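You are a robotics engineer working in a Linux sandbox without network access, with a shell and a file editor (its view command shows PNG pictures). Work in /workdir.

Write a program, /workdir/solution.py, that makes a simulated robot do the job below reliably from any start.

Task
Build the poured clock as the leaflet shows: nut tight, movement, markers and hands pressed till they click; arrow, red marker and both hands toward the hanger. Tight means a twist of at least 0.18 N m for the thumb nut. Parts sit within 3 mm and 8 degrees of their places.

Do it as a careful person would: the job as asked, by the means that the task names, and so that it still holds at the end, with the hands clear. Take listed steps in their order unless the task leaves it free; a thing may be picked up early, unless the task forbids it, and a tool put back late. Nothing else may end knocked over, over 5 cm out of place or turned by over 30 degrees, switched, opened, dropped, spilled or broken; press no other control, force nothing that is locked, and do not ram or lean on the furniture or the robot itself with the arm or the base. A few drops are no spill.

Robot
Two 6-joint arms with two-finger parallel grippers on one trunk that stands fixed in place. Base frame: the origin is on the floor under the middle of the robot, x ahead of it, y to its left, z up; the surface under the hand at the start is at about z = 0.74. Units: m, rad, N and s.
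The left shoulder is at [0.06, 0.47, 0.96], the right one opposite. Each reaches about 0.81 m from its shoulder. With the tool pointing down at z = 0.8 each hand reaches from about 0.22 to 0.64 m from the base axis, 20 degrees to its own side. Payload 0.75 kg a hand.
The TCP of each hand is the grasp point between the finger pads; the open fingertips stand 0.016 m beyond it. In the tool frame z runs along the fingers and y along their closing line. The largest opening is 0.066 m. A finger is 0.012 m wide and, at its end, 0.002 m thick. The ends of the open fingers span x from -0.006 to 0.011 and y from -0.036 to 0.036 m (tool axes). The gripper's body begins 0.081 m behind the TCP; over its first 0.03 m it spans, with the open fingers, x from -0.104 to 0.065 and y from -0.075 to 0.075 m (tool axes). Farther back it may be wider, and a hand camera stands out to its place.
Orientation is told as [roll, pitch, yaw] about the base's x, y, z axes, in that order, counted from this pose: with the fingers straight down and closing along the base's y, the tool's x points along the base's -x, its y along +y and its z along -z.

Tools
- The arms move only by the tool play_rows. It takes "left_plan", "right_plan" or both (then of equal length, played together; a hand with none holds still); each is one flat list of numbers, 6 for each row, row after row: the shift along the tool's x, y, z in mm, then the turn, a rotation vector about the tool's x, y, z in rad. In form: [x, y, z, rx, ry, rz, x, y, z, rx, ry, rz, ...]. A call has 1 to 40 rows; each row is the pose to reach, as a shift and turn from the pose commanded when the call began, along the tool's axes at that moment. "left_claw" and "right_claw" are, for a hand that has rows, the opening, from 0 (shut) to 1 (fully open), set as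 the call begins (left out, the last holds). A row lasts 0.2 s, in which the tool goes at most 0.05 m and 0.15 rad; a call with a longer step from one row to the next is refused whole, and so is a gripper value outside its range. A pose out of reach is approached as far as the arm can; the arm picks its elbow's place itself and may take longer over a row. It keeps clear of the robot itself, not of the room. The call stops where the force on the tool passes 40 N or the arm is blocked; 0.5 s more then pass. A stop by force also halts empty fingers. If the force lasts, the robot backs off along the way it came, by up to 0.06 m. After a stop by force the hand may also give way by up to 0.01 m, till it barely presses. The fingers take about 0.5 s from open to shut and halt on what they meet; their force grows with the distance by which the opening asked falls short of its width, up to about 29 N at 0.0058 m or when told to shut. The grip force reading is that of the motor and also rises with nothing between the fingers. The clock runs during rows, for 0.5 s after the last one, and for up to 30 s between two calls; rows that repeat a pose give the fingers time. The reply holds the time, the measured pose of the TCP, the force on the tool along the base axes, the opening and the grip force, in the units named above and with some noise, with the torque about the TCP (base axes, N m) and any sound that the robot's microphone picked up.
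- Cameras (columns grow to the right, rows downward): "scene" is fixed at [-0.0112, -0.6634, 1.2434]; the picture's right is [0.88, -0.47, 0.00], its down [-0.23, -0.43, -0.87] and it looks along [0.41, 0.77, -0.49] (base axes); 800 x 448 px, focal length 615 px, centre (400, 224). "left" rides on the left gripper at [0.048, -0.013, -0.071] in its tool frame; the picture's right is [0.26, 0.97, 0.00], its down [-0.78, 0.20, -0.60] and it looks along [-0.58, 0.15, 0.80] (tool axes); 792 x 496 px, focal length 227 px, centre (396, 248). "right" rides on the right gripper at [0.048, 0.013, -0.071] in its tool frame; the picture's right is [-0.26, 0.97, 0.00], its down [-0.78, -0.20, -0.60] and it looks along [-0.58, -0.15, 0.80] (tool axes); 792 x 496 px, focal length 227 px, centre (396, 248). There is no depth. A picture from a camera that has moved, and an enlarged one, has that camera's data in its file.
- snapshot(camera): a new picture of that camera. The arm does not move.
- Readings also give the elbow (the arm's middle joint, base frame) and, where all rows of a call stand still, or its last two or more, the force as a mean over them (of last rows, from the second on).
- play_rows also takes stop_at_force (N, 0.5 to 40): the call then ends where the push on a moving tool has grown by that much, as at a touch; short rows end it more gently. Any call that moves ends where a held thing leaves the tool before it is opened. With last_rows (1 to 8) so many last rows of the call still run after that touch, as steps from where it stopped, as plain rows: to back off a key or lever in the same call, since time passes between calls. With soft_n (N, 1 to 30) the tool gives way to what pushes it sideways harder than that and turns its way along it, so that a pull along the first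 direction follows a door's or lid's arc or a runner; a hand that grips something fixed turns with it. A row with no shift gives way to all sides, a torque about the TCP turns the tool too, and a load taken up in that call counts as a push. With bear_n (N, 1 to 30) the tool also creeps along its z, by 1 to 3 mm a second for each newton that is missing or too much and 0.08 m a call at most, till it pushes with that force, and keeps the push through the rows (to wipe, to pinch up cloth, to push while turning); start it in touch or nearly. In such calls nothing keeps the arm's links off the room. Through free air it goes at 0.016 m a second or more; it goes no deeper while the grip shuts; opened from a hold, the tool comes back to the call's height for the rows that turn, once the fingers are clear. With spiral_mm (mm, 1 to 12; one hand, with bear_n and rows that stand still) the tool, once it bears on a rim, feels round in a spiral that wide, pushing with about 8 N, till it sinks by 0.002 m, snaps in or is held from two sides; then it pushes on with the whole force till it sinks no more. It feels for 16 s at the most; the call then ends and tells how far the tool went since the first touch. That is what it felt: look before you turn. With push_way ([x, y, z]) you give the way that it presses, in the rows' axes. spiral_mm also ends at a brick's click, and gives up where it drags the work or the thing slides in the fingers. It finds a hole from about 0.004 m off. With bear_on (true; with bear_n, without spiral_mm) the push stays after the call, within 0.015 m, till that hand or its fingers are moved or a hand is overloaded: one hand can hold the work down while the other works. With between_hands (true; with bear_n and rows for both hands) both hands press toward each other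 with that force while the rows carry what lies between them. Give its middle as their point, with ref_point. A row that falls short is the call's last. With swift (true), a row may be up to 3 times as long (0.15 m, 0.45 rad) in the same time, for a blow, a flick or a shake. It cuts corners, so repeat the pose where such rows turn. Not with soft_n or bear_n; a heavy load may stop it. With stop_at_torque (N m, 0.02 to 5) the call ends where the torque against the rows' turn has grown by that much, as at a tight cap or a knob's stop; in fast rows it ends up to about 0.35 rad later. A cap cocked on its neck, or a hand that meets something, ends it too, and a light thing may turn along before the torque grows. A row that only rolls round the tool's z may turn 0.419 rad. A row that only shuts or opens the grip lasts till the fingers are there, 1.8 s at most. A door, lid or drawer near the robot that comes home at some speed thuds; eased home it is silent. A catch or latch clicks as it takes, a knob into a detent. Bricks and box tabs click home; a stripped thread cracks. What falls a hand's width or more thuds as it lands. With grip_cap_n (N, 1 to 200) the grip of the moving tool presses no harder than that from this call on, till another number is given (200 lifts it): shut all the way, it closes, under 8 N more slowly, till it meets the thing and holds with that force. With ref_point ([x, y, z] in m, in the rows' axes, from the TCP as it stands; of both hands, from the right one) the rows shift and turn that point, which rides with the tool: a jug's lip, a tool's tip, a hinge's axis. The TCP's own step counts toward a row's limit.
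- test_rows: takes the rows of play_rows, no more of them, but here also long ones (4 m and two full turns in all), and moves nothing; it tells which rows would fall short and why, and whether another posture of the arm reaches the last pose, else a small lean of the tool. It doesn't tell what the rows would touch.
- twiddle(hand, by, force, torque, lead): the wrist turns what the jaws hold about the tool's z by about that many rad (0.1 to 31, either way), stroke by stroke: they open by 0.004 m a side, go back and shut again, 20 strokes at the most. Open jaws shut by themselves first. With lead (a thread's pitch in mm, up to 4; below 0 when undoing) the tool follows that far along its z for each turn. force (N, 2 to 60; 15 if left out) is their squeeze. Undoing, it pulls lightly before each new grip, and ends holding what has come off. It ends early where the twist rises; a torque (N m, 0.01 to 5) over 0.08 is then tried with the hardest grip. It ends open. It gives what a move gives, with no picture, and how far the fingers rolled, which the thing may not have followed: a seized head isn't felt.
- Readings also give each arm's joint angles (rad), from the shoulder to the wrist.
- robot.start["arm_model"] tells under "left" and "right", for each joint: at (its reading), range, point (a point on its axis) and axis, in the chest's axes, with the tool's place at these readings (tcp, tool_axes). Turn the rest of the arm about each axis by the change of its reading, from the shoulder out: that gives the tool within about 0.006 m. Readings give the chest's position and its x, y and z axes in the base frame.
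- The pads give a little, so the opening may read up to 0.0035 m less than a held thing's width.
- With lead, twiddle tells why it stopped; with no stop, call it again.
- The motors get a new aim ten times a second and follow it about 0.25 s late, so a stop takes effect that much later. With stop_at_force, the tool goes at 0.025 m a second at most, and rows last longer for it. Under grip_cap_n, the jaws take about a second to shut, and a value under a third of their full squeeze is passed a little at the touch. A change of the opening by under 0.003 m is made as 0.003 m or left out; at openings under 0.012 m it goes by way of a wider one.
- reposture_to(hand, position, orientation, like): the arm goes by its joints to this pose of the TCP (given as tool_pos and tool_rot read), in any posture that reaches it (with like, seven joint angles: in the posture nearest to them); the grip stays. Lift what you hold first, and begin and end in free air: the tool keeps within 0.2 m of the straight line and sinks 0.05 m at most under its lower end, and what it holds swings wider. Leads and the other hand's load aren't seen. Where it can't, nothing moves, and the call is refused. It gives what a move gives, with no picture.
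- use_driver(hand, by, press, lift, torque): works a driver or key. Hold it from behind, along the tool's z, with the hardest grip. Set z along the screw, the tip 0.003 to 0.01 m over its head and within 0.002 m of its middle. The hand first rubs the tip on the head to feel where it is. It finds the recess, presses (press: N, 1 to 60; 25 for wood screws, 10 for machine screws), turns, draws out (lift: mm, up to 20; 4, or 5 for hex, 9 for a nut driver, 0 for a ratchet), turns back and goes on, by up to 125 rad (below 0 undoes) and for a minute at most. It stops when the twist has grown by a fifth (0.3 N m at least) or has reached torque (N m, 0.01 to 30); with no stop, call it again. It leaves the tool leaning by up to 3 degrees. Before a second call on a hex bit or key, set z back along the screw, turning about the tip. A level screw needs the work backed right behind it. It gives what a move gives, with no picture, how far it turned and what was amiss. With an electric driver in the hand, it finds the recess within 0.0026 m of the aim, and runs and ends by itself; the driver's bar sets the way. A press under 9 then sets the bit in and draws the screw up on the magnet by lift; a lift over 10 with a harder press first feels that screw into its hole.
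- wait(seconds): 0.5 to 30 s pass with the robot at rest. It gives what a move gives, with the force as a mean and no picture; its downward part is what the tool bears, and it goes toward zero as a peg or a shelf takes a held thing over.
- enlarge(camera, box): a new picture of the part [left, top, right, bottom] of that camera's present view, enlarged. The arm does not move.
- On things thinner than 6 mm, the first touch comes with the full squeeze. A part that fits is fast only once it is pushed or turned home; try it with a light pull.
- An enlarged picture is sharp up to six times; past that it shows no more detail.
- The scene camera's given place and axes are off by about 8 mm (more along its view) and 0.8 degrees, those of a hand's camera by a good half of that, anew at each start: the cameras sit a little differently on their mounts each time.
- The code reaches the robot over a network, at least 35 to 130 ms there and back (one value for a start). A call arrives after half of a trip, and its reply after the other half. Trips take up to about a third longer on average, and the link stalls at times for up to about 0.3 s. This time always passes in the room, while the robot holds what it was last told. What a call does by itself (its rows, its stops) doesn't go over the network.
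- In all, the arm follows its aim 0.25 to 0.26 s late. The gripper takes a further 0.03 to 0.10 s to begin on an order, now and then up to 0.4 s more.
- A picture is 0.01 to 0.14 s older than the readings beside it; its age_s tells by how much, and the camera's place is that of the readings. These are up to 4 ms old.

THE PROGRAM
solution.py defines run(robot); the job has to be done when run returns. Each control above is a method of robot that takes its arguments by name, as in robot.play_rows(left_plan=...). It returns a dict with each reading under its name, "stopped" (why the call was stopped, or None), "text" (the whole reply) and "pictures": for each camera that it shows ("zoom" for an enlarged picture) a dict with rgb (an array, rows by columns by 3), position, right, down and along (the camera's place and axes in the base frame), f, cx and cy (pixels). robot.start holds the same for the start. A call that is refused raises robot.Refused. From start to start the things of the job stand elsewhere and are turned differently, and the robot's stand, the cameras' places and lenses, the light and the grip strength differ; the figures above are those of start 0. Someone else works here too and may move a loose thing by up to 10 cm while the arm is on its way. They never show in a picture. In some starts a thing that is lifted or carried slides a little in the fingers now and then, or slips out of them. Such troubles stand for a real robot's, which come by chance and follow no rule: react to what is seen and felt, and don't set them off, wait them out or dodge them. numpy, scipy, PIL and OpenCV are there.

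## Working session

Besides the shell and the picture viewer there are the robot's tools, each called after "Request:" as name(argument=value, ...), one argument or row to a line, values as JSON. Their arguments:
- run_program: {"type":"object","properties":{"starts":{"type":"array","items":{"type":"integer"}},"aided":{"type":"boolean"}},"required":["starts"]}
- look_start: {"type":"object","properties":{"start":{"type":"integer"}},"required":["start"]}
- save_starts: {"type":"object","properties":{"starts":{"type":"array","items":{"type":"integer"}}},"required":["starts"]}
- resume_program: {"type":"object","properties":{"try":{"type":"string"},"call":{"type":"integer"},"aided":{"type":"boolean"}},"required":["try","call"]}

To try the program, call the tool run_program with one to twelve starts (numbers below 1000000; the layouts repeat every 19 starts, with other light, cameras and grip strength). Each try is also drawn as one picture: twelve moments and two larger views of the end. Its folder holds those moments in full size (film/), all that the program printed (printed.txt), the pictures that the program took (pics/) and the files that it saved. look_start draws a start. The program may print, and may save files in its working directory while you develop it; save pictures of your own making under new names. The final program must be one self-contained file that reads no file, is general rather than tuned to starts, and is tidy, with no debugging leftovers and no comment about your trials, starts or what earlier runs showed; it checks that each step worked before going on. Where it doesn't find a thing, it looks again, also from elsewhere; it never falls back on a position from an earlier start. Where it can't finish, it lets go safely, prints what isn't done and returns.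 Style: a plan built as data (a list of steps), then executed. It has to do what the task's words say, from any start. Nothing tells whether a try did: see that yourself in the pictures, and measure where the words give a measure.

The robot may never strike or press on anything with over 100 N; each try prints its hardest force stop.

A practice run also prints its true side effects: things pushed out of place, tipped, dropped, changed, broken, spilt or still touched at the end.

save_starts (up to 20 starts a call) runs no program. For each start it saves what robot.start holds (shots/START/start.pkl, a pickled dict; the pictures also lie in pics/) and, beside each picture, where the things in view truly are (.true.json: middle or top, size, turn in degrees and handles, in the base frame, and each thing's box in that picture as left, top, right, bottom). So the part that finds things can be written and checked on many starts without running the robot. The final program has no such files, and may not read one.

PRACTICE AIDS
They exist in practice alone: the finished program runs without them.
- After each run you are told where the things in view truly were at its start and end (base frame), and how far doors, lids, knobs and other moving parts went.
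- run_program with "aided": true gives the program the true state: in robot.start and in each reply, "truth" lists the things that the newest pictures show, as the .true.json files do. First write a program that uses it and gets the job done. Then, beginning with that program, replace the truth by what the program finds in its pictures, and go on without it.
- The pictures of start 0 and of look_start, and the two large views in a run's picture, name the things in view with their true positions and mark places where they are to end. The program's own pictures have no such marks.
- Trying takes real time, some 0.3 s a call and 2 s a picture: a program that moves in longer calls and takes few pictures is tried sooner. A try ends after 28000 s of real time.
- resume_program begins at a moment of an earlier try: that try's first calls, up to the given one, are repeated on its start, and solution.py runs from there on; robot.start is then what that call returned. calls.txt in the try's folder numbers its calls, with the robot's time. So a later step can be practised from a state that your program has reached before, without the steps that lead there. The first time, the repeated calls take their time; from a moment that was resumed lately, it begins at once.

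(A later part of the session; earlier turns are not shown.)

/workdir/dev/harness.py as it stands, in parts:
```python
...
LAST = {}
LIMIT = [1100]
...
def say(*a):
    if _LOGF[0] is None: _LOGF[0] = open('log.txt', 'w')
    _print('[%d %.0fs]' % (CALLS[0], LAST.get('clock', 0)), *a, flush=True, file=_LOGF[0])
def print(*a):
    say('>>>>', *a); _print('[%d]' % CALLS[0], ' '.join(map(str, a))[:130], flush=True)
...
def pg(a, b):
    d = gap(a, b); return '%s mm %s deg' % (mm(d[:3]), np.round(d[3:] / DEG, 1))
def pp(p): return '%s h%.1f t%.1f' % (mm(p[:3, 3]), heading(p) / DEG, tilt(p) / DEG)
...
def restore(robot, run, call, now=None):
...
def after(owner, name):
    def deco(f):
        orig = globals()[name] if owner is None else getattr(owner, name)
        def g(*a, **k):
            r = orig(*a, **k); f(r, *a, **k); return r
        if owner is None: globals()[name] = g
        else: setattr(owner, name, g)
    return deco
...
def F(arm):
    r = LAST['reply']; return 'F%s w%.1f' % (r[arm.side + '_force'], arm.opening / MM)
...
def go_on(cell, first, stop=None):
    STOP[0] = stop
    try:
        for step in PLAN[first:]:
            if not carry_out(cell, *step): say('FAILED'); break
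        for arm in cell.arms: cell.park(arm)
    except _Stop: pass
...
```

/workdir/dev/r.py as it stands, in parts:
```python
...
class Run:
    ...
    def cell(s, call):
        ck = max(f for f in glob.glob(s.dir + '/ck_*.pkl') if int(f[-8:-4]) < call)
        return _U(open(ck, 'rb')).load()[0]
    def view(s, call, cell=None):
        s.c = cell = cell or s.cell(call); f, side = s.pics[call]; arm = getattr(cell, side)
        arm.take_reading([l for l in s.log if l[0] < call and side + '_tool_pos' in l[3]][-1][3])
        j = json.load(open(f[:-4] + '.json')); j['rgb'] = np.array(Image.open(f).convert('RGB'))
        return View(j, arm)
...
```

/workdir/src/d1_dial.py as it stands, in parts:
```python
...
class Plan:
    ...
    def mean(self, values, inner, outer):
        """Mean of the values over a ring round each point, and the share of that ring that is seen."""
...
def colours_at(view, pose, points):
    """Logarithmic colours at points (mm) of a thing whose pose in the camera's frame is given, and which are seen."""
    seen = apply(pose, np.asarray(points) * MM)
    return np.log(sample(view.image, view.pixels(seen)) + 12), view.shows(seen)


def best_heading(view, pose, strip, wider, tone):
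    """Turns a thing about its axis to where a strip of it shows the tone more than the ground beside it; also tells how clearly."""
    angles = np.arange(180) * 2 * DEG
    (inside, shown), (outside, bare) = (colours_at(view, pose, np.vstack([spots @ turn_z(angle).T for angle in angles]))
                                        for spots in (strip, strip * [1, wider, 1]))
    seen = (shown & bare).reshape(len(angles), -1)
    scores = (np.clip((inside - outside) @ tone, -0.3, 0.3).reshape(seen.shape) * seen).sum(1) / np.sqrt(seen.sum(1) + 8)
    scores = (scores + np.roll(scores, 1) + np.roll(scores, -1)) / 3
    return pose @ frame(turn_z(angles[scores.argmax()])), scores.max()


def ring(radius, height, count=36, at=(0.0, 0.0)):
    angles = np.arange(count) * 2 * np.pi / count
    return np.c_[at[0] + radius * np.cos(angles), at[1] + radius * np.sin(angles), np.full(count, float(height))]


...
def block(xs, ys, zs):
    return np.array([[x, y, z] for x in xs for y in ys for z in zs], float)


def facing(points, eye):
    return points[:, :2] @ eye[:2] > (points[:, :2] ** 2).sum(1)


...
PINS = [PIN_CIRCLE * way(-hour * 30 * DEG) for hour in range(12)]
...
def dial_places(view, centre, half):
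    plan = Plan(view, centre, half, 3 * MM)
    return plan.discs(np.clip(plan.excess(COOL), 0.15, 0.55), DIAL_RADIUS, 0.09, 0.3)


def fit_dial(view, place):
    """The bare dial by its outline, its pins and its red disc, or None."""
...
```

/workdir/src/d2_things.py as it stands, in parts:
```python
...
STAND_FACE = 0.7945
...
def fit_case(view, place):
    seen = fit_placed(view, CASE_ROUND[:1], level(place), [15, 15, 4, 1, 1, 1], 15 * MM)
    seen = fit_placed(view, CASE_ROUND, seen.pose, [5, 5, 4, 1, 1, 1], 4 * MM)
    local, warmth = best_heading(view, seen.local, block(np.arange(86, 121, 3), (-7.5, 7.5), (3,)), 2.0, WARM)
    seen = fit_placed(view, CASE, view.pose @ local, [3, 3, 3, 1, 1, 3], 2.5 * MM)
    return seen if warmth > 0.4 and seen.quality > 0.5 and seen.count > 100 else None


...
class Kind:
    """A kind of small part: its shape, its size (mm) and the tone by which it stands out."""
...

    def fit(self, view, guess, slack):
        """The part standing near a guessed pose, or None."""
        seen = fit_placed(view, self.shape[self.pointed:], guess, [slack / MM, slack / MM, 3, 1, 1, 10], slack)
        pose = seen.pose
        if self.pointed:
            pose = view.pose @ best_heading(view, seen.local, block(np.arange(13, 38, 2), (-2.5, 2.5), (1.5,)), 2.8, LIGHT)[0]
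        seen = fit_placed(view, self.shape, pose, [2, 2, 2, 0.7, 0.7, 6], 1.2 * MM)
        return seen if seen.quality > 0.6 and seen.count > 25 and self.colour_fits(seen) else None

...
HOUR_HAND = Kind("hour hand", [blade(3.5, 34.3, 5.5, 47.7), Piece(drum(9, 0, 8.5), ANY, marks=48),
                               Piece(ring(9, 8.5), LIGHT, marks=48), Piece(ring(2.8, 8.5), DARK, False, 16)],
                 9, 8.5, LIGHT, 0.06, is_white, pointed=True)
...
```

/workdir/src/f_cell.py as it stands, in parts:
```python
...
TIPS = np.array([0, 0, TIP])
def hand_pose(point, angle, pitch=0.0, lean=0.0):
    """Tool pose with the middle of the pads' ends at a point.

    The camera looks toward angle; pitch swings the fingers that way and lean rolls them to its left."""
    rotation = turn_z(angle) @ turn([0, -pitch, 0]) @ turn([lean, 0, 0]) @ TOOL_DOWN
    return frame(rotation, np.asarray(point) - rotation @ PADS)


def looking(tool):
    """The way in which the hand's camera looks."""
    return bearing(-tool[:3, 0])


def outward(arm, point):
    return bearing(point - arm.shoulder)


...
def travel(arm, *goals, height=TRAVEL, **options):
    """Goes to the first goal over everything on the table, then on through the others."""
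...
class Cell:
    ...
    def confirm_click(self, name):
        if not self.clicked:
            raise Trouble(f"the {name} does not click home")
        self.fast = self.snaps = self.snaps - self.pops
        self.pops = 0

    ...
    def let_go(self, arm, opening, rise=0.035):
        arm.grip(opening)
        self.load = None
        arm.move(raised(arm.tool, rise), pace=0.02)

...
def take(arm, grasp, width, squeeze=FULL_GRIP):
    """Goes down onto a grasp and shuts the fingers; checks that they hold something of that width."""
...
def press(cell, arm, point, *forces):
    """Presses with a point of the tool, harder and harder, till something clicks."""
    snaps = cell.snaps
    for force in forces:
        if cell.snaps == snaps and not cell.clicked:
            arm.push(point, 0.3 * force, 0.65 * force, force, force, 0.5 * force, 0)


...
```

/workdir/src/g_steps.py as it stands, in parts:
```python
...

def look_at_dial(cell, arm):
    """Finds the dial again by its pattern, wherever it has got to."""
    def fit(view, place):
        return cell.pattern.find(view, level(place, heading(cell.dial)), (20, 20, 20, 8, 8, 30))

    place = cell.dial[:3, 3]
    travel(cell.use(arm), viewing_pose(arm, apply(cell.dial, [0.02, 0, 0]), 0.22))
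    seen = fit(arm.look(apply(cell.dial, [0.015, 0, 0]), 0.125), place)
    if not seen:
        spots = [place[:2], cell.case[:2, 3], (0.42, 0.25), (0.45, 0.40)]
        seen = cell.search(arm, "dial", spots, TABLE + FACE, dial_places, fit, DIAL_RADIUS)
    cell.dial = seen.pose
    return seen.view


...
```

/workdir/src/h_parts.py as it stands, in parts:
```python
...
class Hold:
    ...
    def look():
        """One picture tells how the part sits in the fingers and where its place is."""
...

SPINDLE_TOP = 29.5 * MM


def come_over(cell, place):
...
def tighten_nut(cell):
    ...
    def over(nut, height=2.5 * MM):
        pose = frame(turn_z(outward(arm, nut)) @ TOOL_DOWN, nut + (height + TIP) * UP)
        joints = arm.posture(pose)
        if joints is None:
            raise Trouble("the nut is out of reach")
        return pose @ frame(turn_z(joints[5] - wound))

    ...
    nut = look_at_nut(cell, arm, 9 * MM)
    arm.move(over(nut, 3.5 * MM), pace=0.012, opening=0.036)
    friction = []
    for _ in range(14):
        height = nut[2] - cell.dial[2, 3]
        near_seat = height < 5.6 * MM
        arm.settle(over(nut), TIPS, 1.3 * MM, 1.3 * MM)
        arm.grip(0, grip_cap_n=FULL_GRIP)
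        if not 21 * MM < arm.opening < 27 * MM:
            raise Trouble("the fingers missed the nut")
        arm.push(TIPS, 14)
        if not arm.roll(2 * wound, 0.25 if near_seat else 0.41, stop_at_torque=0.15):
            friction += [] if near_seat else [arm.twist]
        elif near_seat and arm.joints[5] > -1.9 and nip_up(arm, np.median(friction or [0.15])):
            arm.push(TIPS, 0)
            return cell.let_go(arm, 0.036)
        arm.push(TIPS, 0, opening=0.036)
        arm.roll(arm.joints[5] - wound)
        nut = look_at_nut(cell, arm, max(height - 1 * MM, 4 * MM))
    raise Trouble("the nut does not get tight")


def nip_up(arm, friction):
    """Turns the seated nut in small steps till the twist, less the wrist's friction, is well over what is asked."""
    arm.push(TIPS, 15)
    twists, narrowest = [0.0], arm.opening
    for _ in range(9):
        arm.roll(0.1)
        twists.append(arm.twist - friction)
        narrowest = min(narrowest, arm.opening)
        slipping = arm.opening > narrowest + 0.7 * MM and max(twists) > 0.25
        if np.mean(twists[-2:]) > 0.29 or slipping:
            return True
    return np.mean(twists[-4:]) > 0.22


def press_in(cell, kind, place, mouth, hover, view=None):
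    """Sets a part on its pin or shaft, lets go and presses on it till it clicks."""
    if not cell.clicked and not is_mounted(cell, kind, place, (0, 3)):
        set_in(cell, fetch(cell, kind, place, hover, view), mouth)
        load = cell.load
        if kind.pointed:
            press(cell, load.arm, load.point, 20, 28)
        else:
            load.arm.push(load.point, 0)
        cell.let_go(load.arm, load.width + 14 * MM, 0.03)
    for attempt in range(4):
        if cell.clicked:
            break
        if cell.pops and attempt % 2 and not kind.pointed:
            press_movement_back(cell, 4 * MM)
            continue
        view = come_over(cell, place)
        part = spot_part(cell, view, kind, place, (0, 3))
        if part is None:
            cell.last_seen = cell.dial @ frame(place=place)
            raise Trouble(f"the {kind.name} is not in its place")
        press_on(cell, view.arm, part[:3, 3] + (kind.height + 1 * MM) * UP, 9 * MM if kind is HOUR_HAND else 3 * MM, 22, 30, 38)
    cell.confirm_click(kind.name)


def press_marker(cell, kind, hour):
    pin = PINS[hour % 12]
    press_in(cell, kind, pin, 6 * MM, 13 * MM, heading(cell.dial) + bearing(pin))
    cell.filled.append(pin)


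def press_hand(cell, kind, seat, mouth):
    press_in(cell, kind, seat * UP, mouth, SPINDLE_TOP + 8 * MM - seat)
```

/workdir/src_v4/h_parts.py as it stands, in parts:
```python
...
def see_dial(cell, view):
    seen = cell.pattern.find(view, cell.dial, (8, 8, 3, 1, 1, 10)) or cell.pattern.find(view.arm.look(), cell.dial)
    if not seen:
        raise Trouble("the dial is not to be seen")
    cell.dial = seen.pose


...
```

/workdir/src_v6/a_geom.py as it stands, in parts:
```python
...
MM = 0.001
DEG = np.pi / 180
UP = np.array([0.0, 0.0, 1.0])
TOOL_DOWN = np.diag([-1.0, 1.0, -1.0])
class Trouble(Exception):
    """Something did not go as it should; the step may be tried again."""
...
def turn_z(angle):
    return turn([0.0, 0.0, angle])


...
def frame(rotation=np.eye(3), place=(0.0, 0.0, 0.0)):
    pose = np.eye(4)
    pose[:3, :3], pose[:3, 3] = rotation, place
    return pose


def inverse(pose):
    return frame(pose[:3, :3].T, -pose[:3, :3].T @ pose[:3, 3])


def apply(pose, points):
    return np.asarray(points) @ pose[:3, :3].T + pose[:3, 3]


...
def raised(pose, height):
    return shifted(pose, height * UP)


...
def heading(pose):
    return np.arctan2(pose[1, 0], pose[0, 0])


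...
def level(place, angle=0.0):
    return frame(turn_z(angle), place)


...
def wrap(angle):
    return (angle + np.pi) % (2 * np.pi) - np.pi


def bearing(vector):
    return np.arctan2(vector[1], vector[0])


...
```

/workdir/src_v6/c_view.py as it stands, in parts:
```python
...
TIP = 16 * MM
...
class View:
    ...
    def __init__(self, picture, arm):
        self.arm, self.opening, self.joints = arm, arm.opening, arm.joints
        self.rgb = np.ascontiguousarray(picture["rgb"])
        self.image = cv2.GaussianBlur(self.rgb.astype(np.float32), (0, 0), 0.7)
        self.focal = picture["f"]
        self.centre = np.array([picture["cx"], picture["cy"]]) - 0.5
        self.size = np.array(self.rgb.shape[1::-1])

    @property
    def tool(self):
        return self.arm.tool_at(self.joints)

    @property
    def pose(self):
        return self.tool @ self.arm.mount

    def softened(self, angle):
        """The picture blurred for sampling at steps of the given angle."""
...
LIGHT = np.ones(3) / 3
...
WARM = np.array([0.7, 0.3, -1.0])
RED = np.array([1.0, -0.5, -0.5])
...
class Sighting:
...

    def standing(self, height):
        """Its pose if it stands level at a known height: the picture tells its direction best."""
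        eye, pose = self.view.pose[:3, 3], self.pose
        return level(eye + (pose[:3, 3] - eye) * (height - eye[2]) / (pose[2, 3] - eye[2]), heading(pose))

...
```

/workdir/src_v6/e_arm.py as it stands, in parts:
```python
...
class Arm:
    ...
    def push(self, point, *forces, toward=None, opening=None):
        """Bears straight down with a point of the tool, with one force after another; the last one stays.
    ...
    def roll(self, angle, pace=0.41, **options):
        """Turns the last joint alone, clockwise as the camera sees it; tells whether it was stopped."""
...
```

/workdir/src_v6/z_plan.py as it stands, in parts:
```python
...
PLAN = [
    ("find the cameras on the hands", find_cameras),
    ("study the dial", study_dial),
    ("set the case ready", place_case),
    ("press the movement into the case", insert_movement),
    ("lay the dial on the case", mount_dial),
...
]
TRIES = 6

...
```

```bash
cd /workdir && sed -n 62,200p src/d1_dial.py; sed -n 1,40p src/c_view.py
```

```text
    return np.vstack([ring(radius, low, count, at), ring(radius, high, count, at)])


def block(xs, ys, zs):
    return np.array([[x, y, z] for x in xs for y in ys for z in zs], float)


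def facing(points, eye):
    return points[:, :2] @ eye[:2] > (points[:, :2] ** 2).sum(1)


# ---------------------------------------------------------------- the dial
# Every thing's frame has z up and x toward the hanger, the arrow, the twelve or the hand's tip.

DIAL_RADIUS = 100 * MM
PIN_CIRCLE = 78 * MM
PIN_HEIGHT = 6.5 * MM
PINS = [PIN_CIRCLE * way(-hour * 30 * DEG) for hour in range(12)]
DIAL_ROUND = [Piece(drum(100, -6, 0, 120), COOL, False, 160), Piece(ring(11, 0), LIGHT, False, 30)]
DIAL = [Piece(drum(100, -6, 0, 120), ANY, False, 160), DIAL_ROUND[1]] + [piece for pin in np.array(PINS) / MM for piece in (
    Piece(ring(5, 0, 24, pin), ANY, False, 20),
    Piece(np.vstack([drum(2, 0, 5, 12, pin), ring(1.1, 6.5, 12, pin)]), ANY, True, 8))]


def dial_places(view, centre, half):
    plan = Plan(view, centre, half, 3 * MM)
    return plan.discs(np.clip(plan.excess(COOL), 0.15, 0.55), DIAL_RADIUS, 0.09, 0.3)


def fit_dial(view, place):
    """The bare dial by its outline, its pins and its red disc, or None."""
    seen = fit_placed(view, DIAL_ROUND[:1], level(place), [20, 20, 15, 3, 3, 1], 22 * MM)
    seen = fit_placed(view, DIAL_ROUND, seen.pose, [5, 5, 5, 4, 4, 1], 4 * MM)
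    local, redness = best_heading(view, seen.local, ring(3.6, 0, 12, PINS[0] / MM), RED, 360)
    seen = fit_placed(view, DIAL, view.pose @ local, [3, 3, 3, 2, 2, 2], 1.5 * MM)
    return seen if redness > 0.5 and seen.quality > 0.45 and seen.count > 200 else None


class Pattern:
    """The dial's poured pattern, gathered from a few pictures; it gives the dial's exact pose in others."""

    STEP = 0.5 * MM
    SIZE = 440
    PATCH = 10

    def __init__(self, sighting):
        self.grid = self.points(np.stack(np.meshgrid(*[np.arange(self.SIZE)] * 2), -1))
        self.sift = cv2.SIFT_create(1500)
        self.keys, self.looks = np.zeros((0, 2)), np.zeros((0, 128), np.float32)
        self.detail = np.zeros((self.SIZE, self.SIZE), np.float32)
        self.add(sighting)

    def add(self, sighting):
        """Takes over what a picture shows much more clearly than the earlier ones did, as where they had glare."""
        def contrast(detail):
            return cv2.GaussianBlur(detail ** 2, (0, 0), 10)

        shade = self.flatten(sighting.view, sighting.local)
        shown = sighting.view.shows(apply(sighting.local, self.grid).reshape(-1, 3), margin=3 * MM).reshape(shade.shape)
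        shown = cv2.erode(shown.astype(np.uint8), np.ones((15, 15), np.uint8)) > 0
        detail = self.details(shade) * shown
        clearer = shown & (contrast(detail) > 3 * contrast(self.detail))
        self.detail = np.where(clearer, detail, self.detail)
        keys, looks = self.features(shade, clearer)
        self.keys, self.looks = np.vstack([self.keys, keys]), np.vstack([self.looks, looks])
        spots = np.mgrid[20:self.SIZE - 20:11, 20:self.SIZE - 20:11].reshape(2, -1).T
        points = self.points(spots)
        keep = (length(points) < DIAL_RADIUS - 6 * MM) & (length(points[:, None] - PINS).min(1) > 9 * MM)
        self.spots = np.array([s for s in spots[keep] if self.patch(self.detail, s, self.PATCH).std() > 3])

    def points(self, spots):
        flat = (np.asarray(spots, float) - (self.SIZE - 1) / 2) * self.STEP
        return np.concatenate([flat, np.zeros_like(flat[..., :1])], -1)

    def flatten(self, view, pose):
        image = view.softened(self.STEP / max(pose[2, 3], 0.1)) @ np.float32([0.6, 0.4, 0])
        return sample(image, view.pixels(apply(pose, self.grid)))

    def features(self, shade, where=True):
        where = where & (length(self.grid) < DIAL_RADIUS - 3 * MM)
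        keys, looks = self.sift.detectAndCompute(shade.astype(np.uint8), where.astype(np.uint8))
        return np.reshape([key.pt for key in keys], (-1, 2)), looks if keys else self.looks[:0]

    @staticmethod
    def details(shade):
        return cv2.GaussianBlur(shade, (0, 0), 1.0) - cv2.GaussianBlur(shade, (0, 0), 5)

    @staticmethod
    def patch(image, spot, half):
        return image[spot[1] - half:spot[1] + half + 1, spot[0] - half:spot[0] + half + 1]

    def rough_pose(self, view, pose, prior):
        keys, looks = self.features(self.flatten(view, pose))
        pairs = cv2.BFMatcher().knnMatch(self.looks, looks, k=2) if len(keys) > 5 else []
        pairs = [best for best, second in pairs if best.distance < 0.8 * second.distance]
        if len(pairs) < 6:
            return pose
        own, other = self.keys[[m.queryIdx for m in pairs]], keys[[m.trainIdx for m in pairs]]
        motion, agree = cv2.estimateAffinePartial2D(own, other, ransacReprojThreshold=5.0)
        if motion is None or agree.sum() < 6 or abs(np.log(length(motion[:, 0]))) > 0.3:
            return pose
        middle = self.points(motion @ [(self.SIZE - 1) / 2, (self.SIZE - 1) / 2, 1])
        moved, agree = pose @ level(middle, bearing(motion[:, 0])), agree.ravel() > 0
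        pixels = view.pixels(apply(pose, self.points(other[agree])))
        return fit_points(view, self.points(own[agree]), pixels, moved, prior, 2.0)[0]

    def matches(self, view, pose, reach):
        detail, own, other = self.details(self.flatten(view, pose)), [], []
        for spot in self.spots[view.shows(apply(pose, self.points(self.spots)), margin=2.5 * MM, border=8)]:
            fit = cv2.matchTemplate(self.patch(detail, spot, self.PATCH + reach), self.patch(self.detail, spot, self.PATCH), cv2.TM_CCOEFF_NORMED)
            _, best, _, (x, y) = cv2.minMaxLoc(fit)
            if best > 0.8 and 0 < min(x, y) and max(x, y) < 2 * reach:
                near = fit[y - 1:y + 2, x - 1:x + 2]
                mixed = (near[0, 0] + near[2, 2] - near[0, 2] - near[2, 0]) / 4
                bend = np.array([[near[1] @ [1, -2, 1], mixed], [mixed, near[:, 1] @ [1, -2, 1]]])
                if np.linalg.eigvalsh(bend).max() < -0.025:
                    own.append(spot)
                    other.append(spot + [x - reach, y - reach] - np.linalg.solve(bend, [near[1, 2] - near[1, 0], near[2, 1] - near[0, 1]]) / 2)
        return np.reshape(own, (-1, 2)), np.reshape(other, (-1, 2))

    def find(self, view, guess, spread=(20, 20, 8, 3, 3, 20)):
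        """The dial near a guessed pose in the room, or None."""
        camera = view.pose
        prior = belief(spread, camera[:3, :3].T)
        pose = self.rough_pose(view, inverse(camera) @ guess, prior)
        for reach in (8, 3):
            own, other = self.matches(view, pose, reach)
            if len(own) < 8:
                return None
            pixels = view.pixels(apply(pose, self.points(other)))
            blur = max(0.3, 0.08 * MM * view.focal / np.median(apply(pose, self.points(own))[:, 2]))
            pose, information, good = fit_points(view, self.points(own), pixels, pose, prior, blur)
        return Sighting(view, pose, information, good.mean(), int(good.sum())) if good.sum() >= 8 and good.mean() > 0.5 else None

# ---------------------------------------------------------------- pictures and outline fitting

TIP = 16 * MM
PAD_MIDDLE = 2.7 * MM
# Each finger as convex blocks. A row (a, b, c, d) means a * x + b * out + c * back <= d, with
# out counted outward from the pad's end and back counted from the fingertip, in mm.
FINGER_BLOCKS = [
    np.array([[1, 0, -0.204, 7.7], [-1, 0, -0.359, 2.2], [0, -1, 0.099, 0], [0, 1, -0.427, 1.6],
              [0, 0, -1, 0], [0, 0, 1, 66]]),
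    np.array([[1, 0, 0, 25.3], [-1, 0, 0, 26], [0, -1, 0, -7.8], [0, 1, -0.24, 12.5],
              [1, 0, -0.84, -25.9], [0, 0, -1, -52], [0, 0, 1, 85]]),
]


def sample(image, pixels):
    pixels = np.asarray(pixels, np.float32)
    if pixels.ndim == 2:
        return sample(image, pixels[None])[0]
    return cv2.remap(image, pixels[..., 0], pixels[..., 1], cv2.INTER_LINEAR, borderMode=cv2.BORDER_REPLICATE)


def behind_fingers(eye, points, opening, margin):
    """Which points (tool frame) the fingers hide from the eye."""
    hidden = np.zeros(len(points), bool)
    for side in (1, -1):
        start, ends = (np.stack([p[..., 0], side * p[..., 1] - opening / 2, TIP - p[..., 2]], -1) / MM
                       for p in (eye, points))
        for block in FINGER_BLOCKS:
            rate = (ends - start) @ block[:, :3].T
            room = block[:, 3] + margin / MM - block[:, :3] @ start
            meet = room / np.where(np.abs(rate) < 1e-9, 1e-9, rate)
            enter = np.where(rate < 0, meet, 0).max(1)
            leave = np.where(rate >= 0, meet, 1).min(1)
            hidden |= enter < np.minimum(leave, 1)
    return hidden


class View:
    """A picture from a hand's camera, with the arm's state when it was taken."""
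```

```bash
cd /workdir && python3 - <<'E'
p='src/d1_dial.py'; s=open(p).read()
a=s.index('def best_heading('); b=s.index('def ring(')
s=s[:a]+'''def best_heading(view, pose, spots, beside, tone, cap=0.3):
    """Turns a thing about its axis to where its spots show the tone more than those beside them; also tells how clearly."""
    angles = np.arange(360) * DEG
    (inside, shown), (outside, bare) = (colours_at(view, pose, np.vstack([points @ turn_z(angle).T for angle in angles]))
                                        for points in (spots, beside))
    seen = (shown & bare).reshape(len(angles), -1)
    scores = (np.clip((inside - outside) @ tone / cap, -1, 1).reshape(seen.shape) * seen).sum(1) / np.sqrt(seen.sum(1) + 8)
    scores = sum(np.roll(scores, k) for k in range(-2, 3)) / 5
    return pose @ frame(turn_z(angles[scores.argmax()])), scores.max()


'''+s[b:]
s=s.replace("best_heading(view, seen.local, ring(3.6, 0, 12, PINS[0] / MM), RED, 360)","best_heading(view, seen.local, *(ring(radius, 0, 12, PINS[0] / MM) for radius in (3.6, 8)), RED, 2.0)")
s=s.replace("redness > 0.5 ","redness > 0.6 ")
a=s.index('def facing('); b=s.index('# ---------------------------------------------------------------- the dial')
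s=s[:a]+'''def strip(start, end, inner, outer, height):
    """Spots along both edges of a strip that runs out from the axis, and spots on the ground beside them."""
    return [block(np.arange(start, end, 2), (-half, half), (height,)) for half in (inner, outer)]


'''+s[b:]
open(p,'w').write(s)
p='src/d2_things.py'; s=open(p).read()
s=s.replace("block(np.arange(86, 121, 3), (-7.5, 7.5), (3,)), 2.0, WARM)","*strip(86, 121, 7.5, 15, 3), WARM)")
s=s.replace("warmth > 0.4","warmth > 1.5")
s=s.replace("block(np.arange(13, 38, 2), (-2.5, 2.5), (1.5,)), 2.8, LIGHT)","*strip(13, 38, 2.5, 7, 1.5), LIGHT)")
open(p,'w').write(s)
p='src/c_view.py'; s=open(p).read()
a=s.index('    def standing(self, height):'); b=s.index('    @property\n    def in_hand')
s=s[:a]+s[b:]
open(p,'w').write(s)
E
grep -n "facing\|standing(\|PIN_HEIGHT" src/*.py dev/harness.py
cat >> dev/h3.py <<'E'
for d in sorted(glob.glob('runs/037_start*')):
    R = Run(d[5:]); print(d[-2:], end=' ')
    for n, x, y, z, h in re.findall(r'\[(\d+) \d+s\]    fit_dial \[ *([-\d.]+) +([-\d.]+) +([-\d.]+) *\] h([-\d.]+)', R.text):
        v = R.view(int(n), R.cell(R.steps[2] + 1) if int(n) < 20 else None); seen = fit_dial(v, np.array([float(x), float(y), float(z)]) * MM)
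        print('old', h, 'new', seen and '%.1f q%.2f' % (heading(seen.pose) / DEG, seen.quality), 'w%.2f' % S[-1], end=' | ')
    print()
E
python3 dev/h3.py | cut -c1-150
```

```text
src/d1_dial.py:79:PIN_HEIGHT = 6.5 * MM
src/h_parts.py:197:def find_standing(cell, kind):
src/h_parts.py:214:    start, end = find_standing(cell, kind), cell.dial @ frame(place=place)

40 h 0.6(4.3) m 0.6(4.2) hs 0.5(4.5) ms 0.5(4.5) hs 0.5(4.4) ms 0.6(4.4) hs 0.4(4.5) ms 0.4(4.4) 
41 h 3.6(4.2) m 3.4(3.4) hs 3.5(4.4) ms 3.5(4.4) hs 3.5(4.4) ms 3.5(4.4) 
42 h 3.6(4.2) m 3.7(3.8) ms 3.5(4.4) hs 3.5(4.4) ms 3.5(4.4) hs 3.6(4.4) ms 3.6(4.5) hs 3.7(4.4) ms 3.9(4.4) hs 3.8(4.5) 
43 h -0.0(4.3) m 0.0(4.2) hs -0.2(4.5) ms -0.2(4.4) hs -0.1(4.4) ms -0.2(4.4) hs -0.2(4.5) ms -0.5(4.4) 
45 h -0.6(4.2) m -0.4(4.3) hs -0.7(4.5) ms -0.9(4.5) hs -0.7(4.4) ms -0.7(4.4) 
46 h -2.2(3.2) h -2.2(3.9) m -4.0(3.1) m 24.6(4.4) ms -3.9(4.4) hs -3.7(4.4) ms -3.8(4.4) hs -3.7(4.3) ms -3.6(4.4) hs -3.7(3.9) 
47 h 1.1(4.5) m 1.1(4.2) hs 0.9(4.5) ms 0.8(4.4) hs 1.1(3.5) ms 1.1(4.4) 
48 h -0.3(4.4) m -0.2(4.3) m -0.5(2.5) m -0.2(1.9) hs -0.4(4.0) ms -0.4(4.3) hs -0.6(4.3) ms -0.5(4.4) ms -0.5(4.4) ms -0.4(4.4) 
49 h -5.7(4.5) m -5.7(4.4) hs -5.7(4.4) ms -5.7(4.4) hs -5.8(3.0) ms -5.8(3.7) hs -5.6(4.2) ms -6.1(4.4) 
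50 h 6.8(4.2) m 6.5(3.7) hs 6.4(4.4) ms 6.6(4.4) hs 6.7(4.4) ms 6.8(4.4) 
51 h 3.3(4.5) m 3.4(4.5) ms 3.1(4.4) hs 3.1(4.4) hs 3.4(4.5) ms 3.0(4.4) hs 3.2(4.5) 
40 old -68.9 new -68.9 q0.98 w4.76 | old 22.0 new 22.0 q0.70 w5.08 | 
41 old -133.6 new -133.6 q0.97 w5.11 | 
42 old -76.4 new -76.4 q0.98 w4.26 | 
43 old 35.3 new 35.3 q0.99 w4.90 | old 18.9 new 18.9 q0.97 w5.15 | 
44 old 141.8 new 141.9 q0.94 w4.57 | 
45 old 36.8 new 36.8 q0.99 w5.05 | old 29.0 new 29.0 q0.98 w5.12 | 
46 old 57.4 new 57.4 q0.98 w5.11 | 
47 old -23.1 new -23.1 q0.97 w5.15 | 
48 old 106.9 new 106.7 q0.94 w5.02 | 
49 old 171.7 new 171.1 q0.88 w4.59 | 
50 old 160.9 new 160.9 q0.89 w4.26 | old 26.9 new 26.9 q0.98 w5.14 | 
51 old -16.8 new -16.8 q0.98 w5.19 | 
40 old 1.1 new None w0.61 | 
41 old -2.5 new None w0.47 | 
42 old -10.6 new None w0.85 | 
43 old -4.4 new -3.8 q0.81 w1.75 | 
44 old 4.8 new None w1.26 | 
45 old 16.6 new None w0.62 | 
46 old -3.1 new None w1.61 | 
47 old 6.5 new 6.4 q0.83 w1.80 | 
48 old 7.7 new None w0.33 | 
49 old 9.9 new 9.1 q0.74 w1.37 | 
50 old -12.4 new -9.6 q0.81 w1.48 | 
51 old 4.3 new 5.5 q0.79 w1.75 | 
```

```bash
cd /workdir && sed -i '/^PIN_HEIGHT/d' src/d1_dial.py && cat > dev/h4.py <<'E'
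exec(open('/workdir/dev/r.py').read())
_b = best_heading; S = []
def best_heading(*a): r = _b(*a); S.append(r[1]); return r
for d in sorted(glob.glob('runs/037_start*') + glob.glob('runs/034_start*')):
    R = Run(d[5:]); print(d[-2:], end=' ')
    for n, x, y, z, h, q in re.findall(r'\[(\d+) \d+s\]    fit_dial \[ *([-\d.]+) +([-\d.]+) +([-\d.]+) *\] h([-\d.]+) t\S+ (q\S+)', R.text):
        c = R.cell(R.steps[2] + 1); c.left.errors[:] = 0
        v = R.view(int(n), c); p = np.array([float(x), float(y), float(z)]) * MM
        p = dial_places(v, np.array([*p[:2], STAND_FACE]), 0.18)[0]
        seen = fit_dial(v, p)
        print('old', h, q, 'new', seen and '%.1f q%.2f' % (heading(seen.pose) / DEG, seen.quality), 'w%.2f' % S[-1], end=' | ')
    print()
E
python3 dev/h4.py
```

```text
t1 old 2.3 q0.81 new 2.3 q0.81 w1.74 | 
10 old 7.7 q0.73 new 7.7 q0.73 w1.25 | 
11 old 10.2 q0.79 new 10.2 q0.78 w1.07 | 
14 old -11.3 q0.85 new -11.3 q0.85 w1.78 | 
15 old 5.1 q0.77 new 5.1 q0.77 w1.71 | 
t3 old -2.4 q0.81 new -2.4 q0.81 w1.51 | 
t6 old 4.7 q0.83 new 4.7 q0.83 w1.64 | 
t9 old 6.4 q0.75 new 6.4 q0.75 w1.72 | 
40 old 1.1 q0.77 new 1.1 q0.77 w1.36 | 
41 old -2.5 q0.79 new -2.5 q0.80 w1.42 | 
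42 old -10.6 q0.72 new -10.6 q0.72 w1.56 | 
43 old -4.4 q0.81 new -4.4 q0.81 w1.77 | 
44 old 4.8 q0.75 new 4.8 q0.75 w1.31 | 
45 old 16.6 q0.84 new 16.6 q0.84 w1.82 | 
46 old -3.1 q0.85 new -3.1 q0.85 w1.72 | 
47 old 6.5 q0.83 new 6.5 q0.83 w1.80 | 
48 old 7.7 q0.84 new 7.7 q0.83 w1.92 | 
49 old 9.9 q0.75 new 9.9 q0.75 w1.37 | 
50 old -12.4 q0.81 new -12.4 q0.81 w1.48 | 
51 old 4.3 q0.79 new 4.3 q0.78 w1.75 | 
```

```bash
cd /workdir && python3 - <<'E'
p='src/h_parts.py'; s=open(p).read()
s=s.replace('''            return cell.let_go(arm, 0.036)
        arm.push(TIPS, 0, opening=0.036)
''','''            return cell.let_go(arm, 0.036)
        if arm.opening < NUT_FLATS - 1.5 * MM:
            raise Trouble("the nut slides out of the fingers")
        arm.push(TIPS, 0, opening=0.036)
''')
s=s.replace("        if not 21 * MM < arm.opening < 27 * MM:\n","        if not -1.5 * MM < arm.opening - NUT_FLATS < 4 * MM:\n")
s=s.replace("SPINDLE_TOP = 29.5 * MM\n","SPINDLE_TOP = 29.5 * MM\nNUT_FLATS = 23 * MM\n")
s=s.replace('''    for _ in range(9):
        arm.roll(0.1)
        twists.append(arm.twist - friction)
        narrowest = min(narrowest, arm.opening)
        slipping = arm.opening > narrowest + 0.7 * MM and max(twists) > 0.25
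        if np.mean(twists[-2:]) > 0.29 or slipping:
            return True
    return np.mean(twists[-4:]) > 0.22
''','''    for _ in range(9):
        if arm.opening < NUT_FLATS - 1.5 * MM:
            return False
        arm.roll(0.1)
        twists.append(arm.twist - friction)
        narrowest = min(narrowest, arm.opening)
        slipping = arm.opening > narrowest + 0.7 * MM and max(twists) > 0.25
        if np.mean(twists[-2:]) > 0.29 or twists[-1] > 0.33 or slipping:
            return True
    return np.mean(twists[-4:]) > 0.22
''')
open(p,'w').write(s)
E
cat > dev/x.py <<'E'
def experiment(robot):
    LIMIT[0] = 2000
    cell = restore(robot, '037_start48', 568)
    def hand_now():
        view = look_at_dial(cell, cell.left)
        seen = HOUR_HAND.fit(view, cell.dial @ frame(place=14.5 * MM * UP), 2 * MM)
        say('HAND', seen and pg(cell.dial, seen.pose), pp(cell.dial))
    hand_now()
    arm = cell.left
    hub = apply(cell.dial, 14.5 * MM * UP)
    for k in range(2):
        pose = hand_pose(hub + 3.5 * MM * UP, -40 * DEG)
        travel(arm, raised(pose, 0.03), opening=0.032)
        see_dial(cell, arm.look(hub, 0.055)); hub = apply(cell.dial, 14.5 * MM * UP)
        take(arm, hand_pose(hub + 3.5 * MM * UP, -40 * DEG), 18 * MM)
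        for _ in range(6):
            arm.roll(0.08 * (1 - 2 * k)); say('roll', arm.twist, F(arm))
        cell.let_go(arm, 0.032)
        hand_now()
E
./build.sh dev/x.py
```

```text
2379 solution.py
```

Request:
resume_program(
  try="037_start48",
  call=568,
  aided=true,
)

```text
start 48: the program ran to its end; ended at 757 s after 34 calls; force stops 0; side effects: none; picture: runs/039_start48/film.png
truly, at the start (base frame, m): clock case middle [0.494, 0.025, 0.753], turned 16.0 degrees; poured dial middle [0.514, 0.312, 0.792], turned -85.0 degrees; rubber washer middle [0.497, -0.19, 0.754], turned 90.0 degrees; clock movement middle [0.356, 0.299, 0.771], turned -85.0 degrees; thumb nut middle [0.72, -0.243, 0.744], turned -125.0 degrees; twelve marker middle [0.342, -0.291, 0.75], turned 90.0 degrees; hour marker middle [0.392, -0.343, 0.75], turned 90.0 degrees; hour marker middle [0.342, -0.187, 0.75], turned 90.0 degrees; quarter marker middle [0.392, -0.239, 0.75], turned 90.0 degrees; hour marker middle [0.442, -0.291, 0.75], turned 90.0 degrees; hour marker middle [0.342, -0.343, 0.75], turned 90.0 degrees; quarter marker middle [0.442, -0.187, 0.75], turned 90.0 degrees; hour marker middle [0.342, -0.239, 0.75], turned 90.0 degrees; hour marker middle [0.392, -0.291, 0.75], turned 90.0 degrees; quarter marker middle [0.442, -0.343, 0.75], turned 90.0 degrees; hour marker middle [0.392, -0.187, 0.75], turned 90.0 degrees
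truly, at the end (base frame, m): clock case middle [0.341, -0.008, 0.753], turned -66.0 degrees; poured dial middle [0.319, -0.017, 0.77], turned -67.0 degrees; rubber washer middle [0.32, -0.017, 0.774], turned 82.0 degrees; clock movement middle [0.315, -0.019, 0.775], turned -66.0 degrees; thumb nut middle [0.319, -0.017, 0.78], turned -177.0 degrees; twelve marker middle [0.391, 0.013, 0.778], turned 52.0 degrees; hour marker middle [0.309, -0.094, 0.778], turned 98.0 degrees; hour marker middle [0.329, 0.061, 0.778], turned 61.0 degrees; quarter marker middle [0.247, -0.047, 0.778], turned 139.0 degrees; hour marker middle [0.272, -0.079, 0.778], turned 80.0 degrees; hour marker middle [0.381, -0.064, 0.778], turned 88.0 degrees; quarter marker middle [0.289, 0.055, 0.778], turned 100.0 degrees; hour marker middle [0.366, 0.045, 0.778], turned 50.0 degrees; hour marker middle [0.397, -0.027, 0.778], turned 92.0 degrees; quarter marker middle [0.35, -0.089, 0.778], turned 90.0 degrees; hour marker middle [0.257, 0.03, 0.778], turned 90.0 degrees
[602] end; sim 757 real 64 s
```

```bash
cd /workdir; cut -c1-170 runs/039*/log.txt
```

```text
[571 728s]     dial [327.2  -9.6 770.9] h23.9 t0.4 | [ 0.1 -0.4 -1.3] mm [ 0.3 -0.3  1.4] deg n386
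[571 728s] HAND [-0.1 -0.3 16. ] mm [   0.3    1.2 -151.9] deg [327.2  -9.6 770.9] h23.9 t0.4
[573 730s]     dial [326.9  -9.9 771.2] h23.9 t0.3 | [-0.3 -0.3  0.3] mm [-0.1  0.  -0. ] deg n249
[576 733s]    take [-0.8  1.3  0.2] mm [ 0.3 -0.  -0. ] deg F[5.2, -10.5, 0.2] w16.8
[577 734s]    !! play_rows pop None
[577 734s] roll 0.12 F[-4.4, 7.0, -0.7] w16.8
[578 735s] roll 0.1 F[-2.3, 2.1, -0.5] w16.8
[579 736s] roll 0.09 F[-0.8, 0.2, -0.1] w16.8
[580 736s] roll 0.1 F[-1.8, 4.3, -0.5] w16.8
[581 737s] roll 0.1 F[-2.3, 0.3, 0.3] w16.8
[582 738s] roll 0.11 F[-0.8, -1.2, 0.3] w16.8
[586 741s]     dial [328.   -9.2 770.9] h23.8 t0.3 | [ 1.1  0.6 -0.3] mm [ 0.2 -0.3 -0.1] deg n391
[586 741s] HAND [ 0.3 -0.3 17.3] mm [   0.3    0.4 -179.2] deg [328.   -9.2 770.9] h23.8 t0.3
[588 743s]     dial [327.7  -8.9 771.3] h23.7 t0.4 | [-0.2  0.4  0.4] mm [ 0.1 -0.  -0.1] deg n255
[592 748s]    take [ 0.2  0.1 -0.3] mm [-0.1 -0.5 -0.3] deg F[0.2, -0.9, -1.1] w15.8
[593 748s] roll -0.05 F[0.3, -0.5, 0.6] w15.8
[594 749s] roll -0.13 F[-1.6, 1.3, -0.2] w15.8
[595 750s] roll -0.09 F[-4.4, 8.2, -0.7] w15.8
[596 751s] roll -0.1 F[2.3, -3.3, 1.3] w15.8
[597 752s] roll -0.07 F[2.2, -3.1, 0.2] w15.8
[598 752s] roll -0.09 F[0.3, 0.1, 0.2] w15.8
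[602 757s]     dial [328.2  -8.2 770.9] h23.8 t0.4 | [ 0.5  0.7 -0.3] mm [ 0.3 -0.3  0.1] deg n383
[602 757s] HAND [ 0.2 -0.3 17.5] mm [   0.3    0.9 -150.9] deg [328.2  -8.2 770.9] h23.8 t0.4
[602 757s] >>>> end; sim 757 real 64 s
```

```bash
cd /workdir && python3 - <<'E'
p='src/d2_things.py'; s=open(p).read()
s=s.replace('''            pose = view.pose @ best_heading(view, seen.local, *strip(13, 38, 2.5, 7, 1.5), LIGHT)[0]
''','''            pose = self.aimed(view, pose)[0]
''')
s=s.replace('''    def fit(self, view, guess, slack):
        """The part standing near''','''    def aimed(self, view, pose):
        """A hand turned about its hub to where the picture shows its blade, and how clearly it does."""
        blade_length = self.shape[0].corners[:, 0].max() / MM
        local, clearness = best_heading(view, inverse(view.pose) @ pose, *strip(13, 0.8 * blade_length, 2.5, 7, 1.5), LIGHT)
        return view.pose @ local, clearness

    def fit(self, view, guess, slack):
        """The part standing near''')
open(p,'w').write(s)
p='src/g_steps.py'; s=open(p).read()
s=s.replace("def look_at_dial(cell, arm):","def look_at_dial(cell, arm, twist=0.0, pitch=0.0):")
s=s.replace("apply(cell.dial, [0.02, 0, 0]), 0.22))","apply(cell.dial, [0.02, 0, 0]), 0.22, twist, pitch))")
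open(p,'w').write(s)
p='src/h_parts.py'; s=open(p).read()
a=s.index('    cell.confirm_click(kind.name)\n\n\ndef press_marker')
s=s[:a]+'''

def press_marker(cell, kind, hour):
    pin = PINS[hour % 12]
    press_in(cell, kind, pin, 6 * MM, 13 * MM, heading(cell.dial) + bearing(pin))
    cell.confirm_click(kind.name)
    cell.filled.append(pin)


def way_to_twelve(cell, kind, place):
    """The angle by which a hand on the spindle would have to turn to point to twelve."""
    for twist, pitch in ((0, 0), (0, 0.5), (1.4, 0.3), (-1.4, 0.3)):
        view = look_at_dial(cell, cell.left, twist, pitch)
        hand, clearness = kind.aimed(view, cell.dial @ frame(place=place))
        if clearness > 2.8:
            return wrap(heading(cell.dial) - heading(hand))
    raise Trouble(f"the {kind.name} is not to be seen on the spindle")


def press_hand(cell, kind, seat, mouth):
    """Presses a hand on and checks where it points; if that is not twelve, it is turned by its hub and pressed on again."""
    press_in(cell, kind, seat * UP, mouth, SPINDLE_TOP + 8 * MM - seat)
    amiss = way_to_twelve(cell, kind, seat * UP)
    if abs(amiss) < 5.5 * DEG:
        return cell.confirm_click(kind.name)
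    arm, hub = cell.left, apply(cell.dial, seat * UP)
    grasp = upright(hub + 4.5 * MM * UP, outward(arm, hub) - amiss / 2)
    travel(arm, raised(grasp, 0.025), opening=2 * kind.radius + 14 * MM)
    take(arm, grasp, 2 * kind.radius)
    arm.roll(-amiss, 0.15)
    press(cell, arm, TIPS, 20, 28)
    raise Trouble(f"the {kind.name} had to be turned")
'''
s=s.replace("        pose = frame(turn_z(outward(arm, nut)) @ TOOL_DOWN, nut + (height + TIP) * UP)\n","        pose = upright(nut + height * UP, outward(arm, nut))\n")
open(p,'w').write(s)
p='src/f_cell.py'; s=open(p).read()
s=s.replace('''def looking(tool):''','''def upright(point, angle):
    """Tool pose with the fingers straight down and the wrist's axis through a point between their ends."""
    return frame(turn_z(angle) @ TOOL_DOWN, point + TIP * UP)


def looking(tool):''')
open(p,'w').write(s)
E
sed -n '/^def press_in/,/^def press_marker/p' src/h_parts.py
cat >> dev/harness.py <<'E'
_aimed = Kind.aimed
def _dev_aimed(self, view, pose):
    r = _aimed(self, view, pose); LAST['clear'] = r[1]; return r
Kind.aimed = _dev_aimed
after(None, 'way_to_twelve')(lambda r, cell, kind, p: say('   HAND', kind.name, 'amiss %.1f clear %.1f' % (r / DEG, LAST['clear'])))
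E
cat > dev/x.py <<'E'
def experiment(robot):
    LIMIT[0] = 2000
    cell = restore(robot, '037_start48', 568)
    cell.fast -= 1
    go_on(cell, 21)
E
./build.sh dev/x.py
```

```text
def press_in(cell, kind, place, mouth, hover, view=None):
    """Sets a part on its pin or shaft, lets go and presses on it till it clicks."""
    if not cell.clicked and not is_mounted(cell, kind, place, (0, 3)):
        set_in(cell, fetch(cell, kind, place, hover, view), mouth)
        load = cell.load
        if kind.pointed:
            press(cell, load.arm, load.point, 20, 28)
        else:
            load.arm.push(load.point, 0)
        cell.let_go(load.arm, load.width + 14 * MM, 0.03)
    for attempt in range(4):
        if cell.clicked:
            break
        if cell.pops and attempt % 2 and not kind.pointed:
            press_movement_back(cell, 4 * MM)
            continue
        view = come_over(cell, place)
        part = spot_part(cell, view, kind, place, (0, 3))
        if part is None:
            cell.last_seen = cell.dial @ frame(place=place)
            raise Trouble(f"the {kind.name} is not in its place")
        press_on(cell, view.arm, part[:3, 3] + (kind.height + 1 * MM) * UP, 9 * MM if kind is HOUR_HAND else 3 * MM, 22, 30, 38)


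def press_marker(cell, kind, hour):
2402 solution.py
```

Request:
resume_program(
  try="037_start48",
  call=568,
  aided=true,
)

```text
start 48: the program ran to its end; ended at 786 s after 45 calls; force stops 0; side effects: none; picture: runs/040_start48/film.png
truly, at the start (base frame, m): clock case middle [0.494, 0.025, 0.753], turned 16.0 degrees; poured dial middle [0.514, 0.312, 0.792], turned -85.0 degrees; rubber washer middle [0.497, -0.19, 0.754], turned 90.0 degrees; clock movement middle [0.356, 0.299, 0.771], turned -85.0 degrees; thumb nut middle [0.72, -0.243, 0.744], turned -125.0 degrees; twelve marker middle [0.342, -0.291, 0.75], turned 90.0 degrees; hour marker middle [0.392, -0.343, 0.75], turned 90.0 degrees; hour marker middle [0.342, -0.187, 0.75], turned 90.0 degrees; quarter marker middle [0.392, -0.239, 0.75], turned 90.0 degrees; hour marker middle [0.442, -0.291, 0.75], turned 90.0 degrees; hour marker middle [0.342, -0.343, 0.75], turned 90.0 degrees; quarter marker middle [0.442, -0.187, 0.75], turned 90.0 degrees; hour marker middle [0.342, -0.239, 0.75], turned 90.0 degrees; hour marker middle [0.392, -0.291, 0.75], turned 90.0 degrees; quarter marker middle [0.442, -0.343, 0.75], turned 90.0 degrees; hour marker middle [0.392, -0.187, 0.75], turned 90.0 degrees
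truly, at the end (base frame, m): clock case middle [0.338, -0.008, 0.753], turned -63.0 degrees; poured dial middle [0.317, -0.018, 0.77], turned -64.0 degrees; rubber washer middle [0.318, -0.019, 0.774], turned 85.0 degrees; thumb nut middle [0.318, -0.019, 0.78], turned -174.0 degrees; twelve marker middle [0.388, 0.016, 0.778], turned 56.0 degrees; hour marker middle [0.312, -0.096, 0.778], turned 101.0 degrees; hour marker middle [0.323, 0.059, 0.778], turned 64.0 degrees; quarter marker middle [0.247, -0.052, 0.778], turned 143.0 degrees; hour marker middle [0.274, -0.083, 0.778], turned 83.0 degrees; hour marker middle [0.382, -0.062, 0.778], turned 91.0 degrees; quarter marker middle [0.283, 0.052, 0.778], turned 104.0 degrees; hour marker middle [0.361, 0.046, 0.778], turned 53.0 degrees; hour marker middle [0.395, -0.024, 0.778], turned 95.0 degrees; quarter marker middle [0.352, -0.088, 0.778], turned 93.0 degrees; hour marker middle [0.253, 0.025, 0.778], turned 93.0 degrees; hour marker middle [0.24, -0.013, 0.778], turned 113.0 degrees
[578] press on the hour hand: the hour hand had to be turned
[613] end; sim 786 real 95 s
```

```bash
cd /workdir; cut -c1-170 runs/040*/log.txt; ls runs/040*/pics | tail -4
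```

```text
[568 0s] ==== STEP 21 press on the hour hand
[571 728s]     dial [327.2  -9.7 771. ] h23.9 t0.4 | [ 0.2 -0.5 -1.2] mm [ 0.3 -0.3  1.4] deg n384
[571 728s]    HAND hour hand amiss 151.0 clear 4.5
[576 735s]    take [ 0.7  0.3 -0.8] mm [ 0.1 -0.2  0.1] deg F[0.8, -0.6, -0.3] w16.6
[577 739s]    !! play_rows pop None
[578 741s]    !! play_rows snap None
[578 741s] >>>> press on the hour hand: the hour hand had to be turned
[580 743s]    recovered
[582 746s]     dial [327.   -9.2 771. ] h27.0 t0.4 | [-0.3  0.5  0.1] mm [ 0.3 -0.3  3.1] deg n388
[582 746s]    HAND hour hand amiss 5.0 clear 4.5
[582 746s] ==== STEP 22 press on the minute hand
[582 746s]    hold right pitch 0 first 0 last 27 cost 0.1
[585 752s]    located [ 512.5 -323.2  741.8] h-0.3 t0.0 moved [-0.4  1.3 -0.6] | true quarter marker [0.352, -0.088] h-177 t0 z[0.772, 0.783]
[591 758s]    take [ 0.7  0.8 -0.4] mm [ 0.1 -0.1 -0.2] deg F[3.1, 1.3, -0.2] w13.0
[593 761s]     refit [-2.4 -0.1 -0.5] mm [0.2 0.  1.3] deg q0.81 n78
[593 761s]     dial [326.4  -9.  772.1] h25.6 t0.0 | [-0.6  0.1  1.1] mm [-0.2  0.4 -1.4] deg n206
[594 762s]       lined    [ 0.9  0.9 11.5] tilt 1.1 h-0.2 F[-2.4, -4.1, -1.9] w13.0
[595 764s]       lower 4  [1.  0.9 5.5] tilt 1.1 h-0.1 F[-4.4, -6.7, 6.0] w13.0
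[596 764s]       push 8   [1.  1.1 5.5] tilt 0.8 h-0.1 F[0.0, -1.0, 11.4] w13.0
[597 766s]       lower -6 [ 2.4  3.2 12.1] tilt 1.0 h-0.3 F[2.4, 3.3, -3.9] w13.0
[597 766s]     PECK minute hand False
[598 766s]     refit [ 0.   0.  -0.2] mm [-0.  -0.3 -0.1] deg q0.76 n74
[598 766s]     dial [326.3  -9.3 772.1] h25.5 t0.1 | [-0.1 -0.3  0. ] mm [-0.   0.1 -0.1] deg n194
[605 771s]       lined    [0.8 0.4 9.9] tilt 1.0 h0.4 F[0.5, 1.1, -1.4] w13.0
[606 772s]       lower 4  [ 0.2 -0.2  2.5] tilt 1.1 h0.4 F[-2.6, -4.7, 2.8] w13.0
[606 772s]     PECK minute hand True
[607 774s]    !! play_rows snap None
[607 774s]       push 20  [-0.1 -0.6  0.1] tilt 1.3 h0.3 F[-0.1, 0.5, -4.3] w13.0
[612 782s]     dial [326.5  -9.8 771. ] h27.0 t0.4 | [ 0.2 -0.4 -1.2] mm [ 0.3 -0.3  1.4] deg n379
[612 782s]    HAND minute hand amiss 1.0 clear 5.7
[613 786s] >>>> end; sim 786 real 95 s
651_zoom.json
651_zoom.png
665_zoom.json
665_zoom.png
```

View /workdir/runs/040_start48/pics/665_zoom.png

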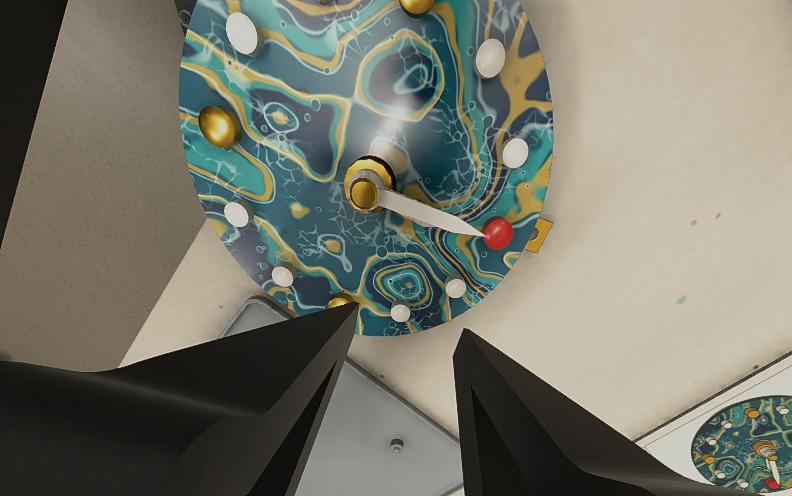

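```bash
cd /workdir && sed -i 's/^TRIES = 6/TRIES = 10/' src/z_plan.py && sed -i 's/abs(amiss) < 5.5 \* DEG/abs(amiss) < 4.5 * DEG/' src/h_parts.py && cat > dev/x.py <<'E'
def experiment(robot):
    LIMIT[0] = 2000
    cell = restore(robot, '037_start44', 73, 88)
    cell.dial = level([0.40, 0.10, 0.79], 0.3)
    global mount_dial
    _m = mount_dial
    def md(cell): cell.troubled = True; _m(cell)
    PLAN[4] = (PLAN[4][0], md)
    go_on(cell, 4, 6)
E
./build.sh dev/x.py
```

```text
2406 solution.py
```

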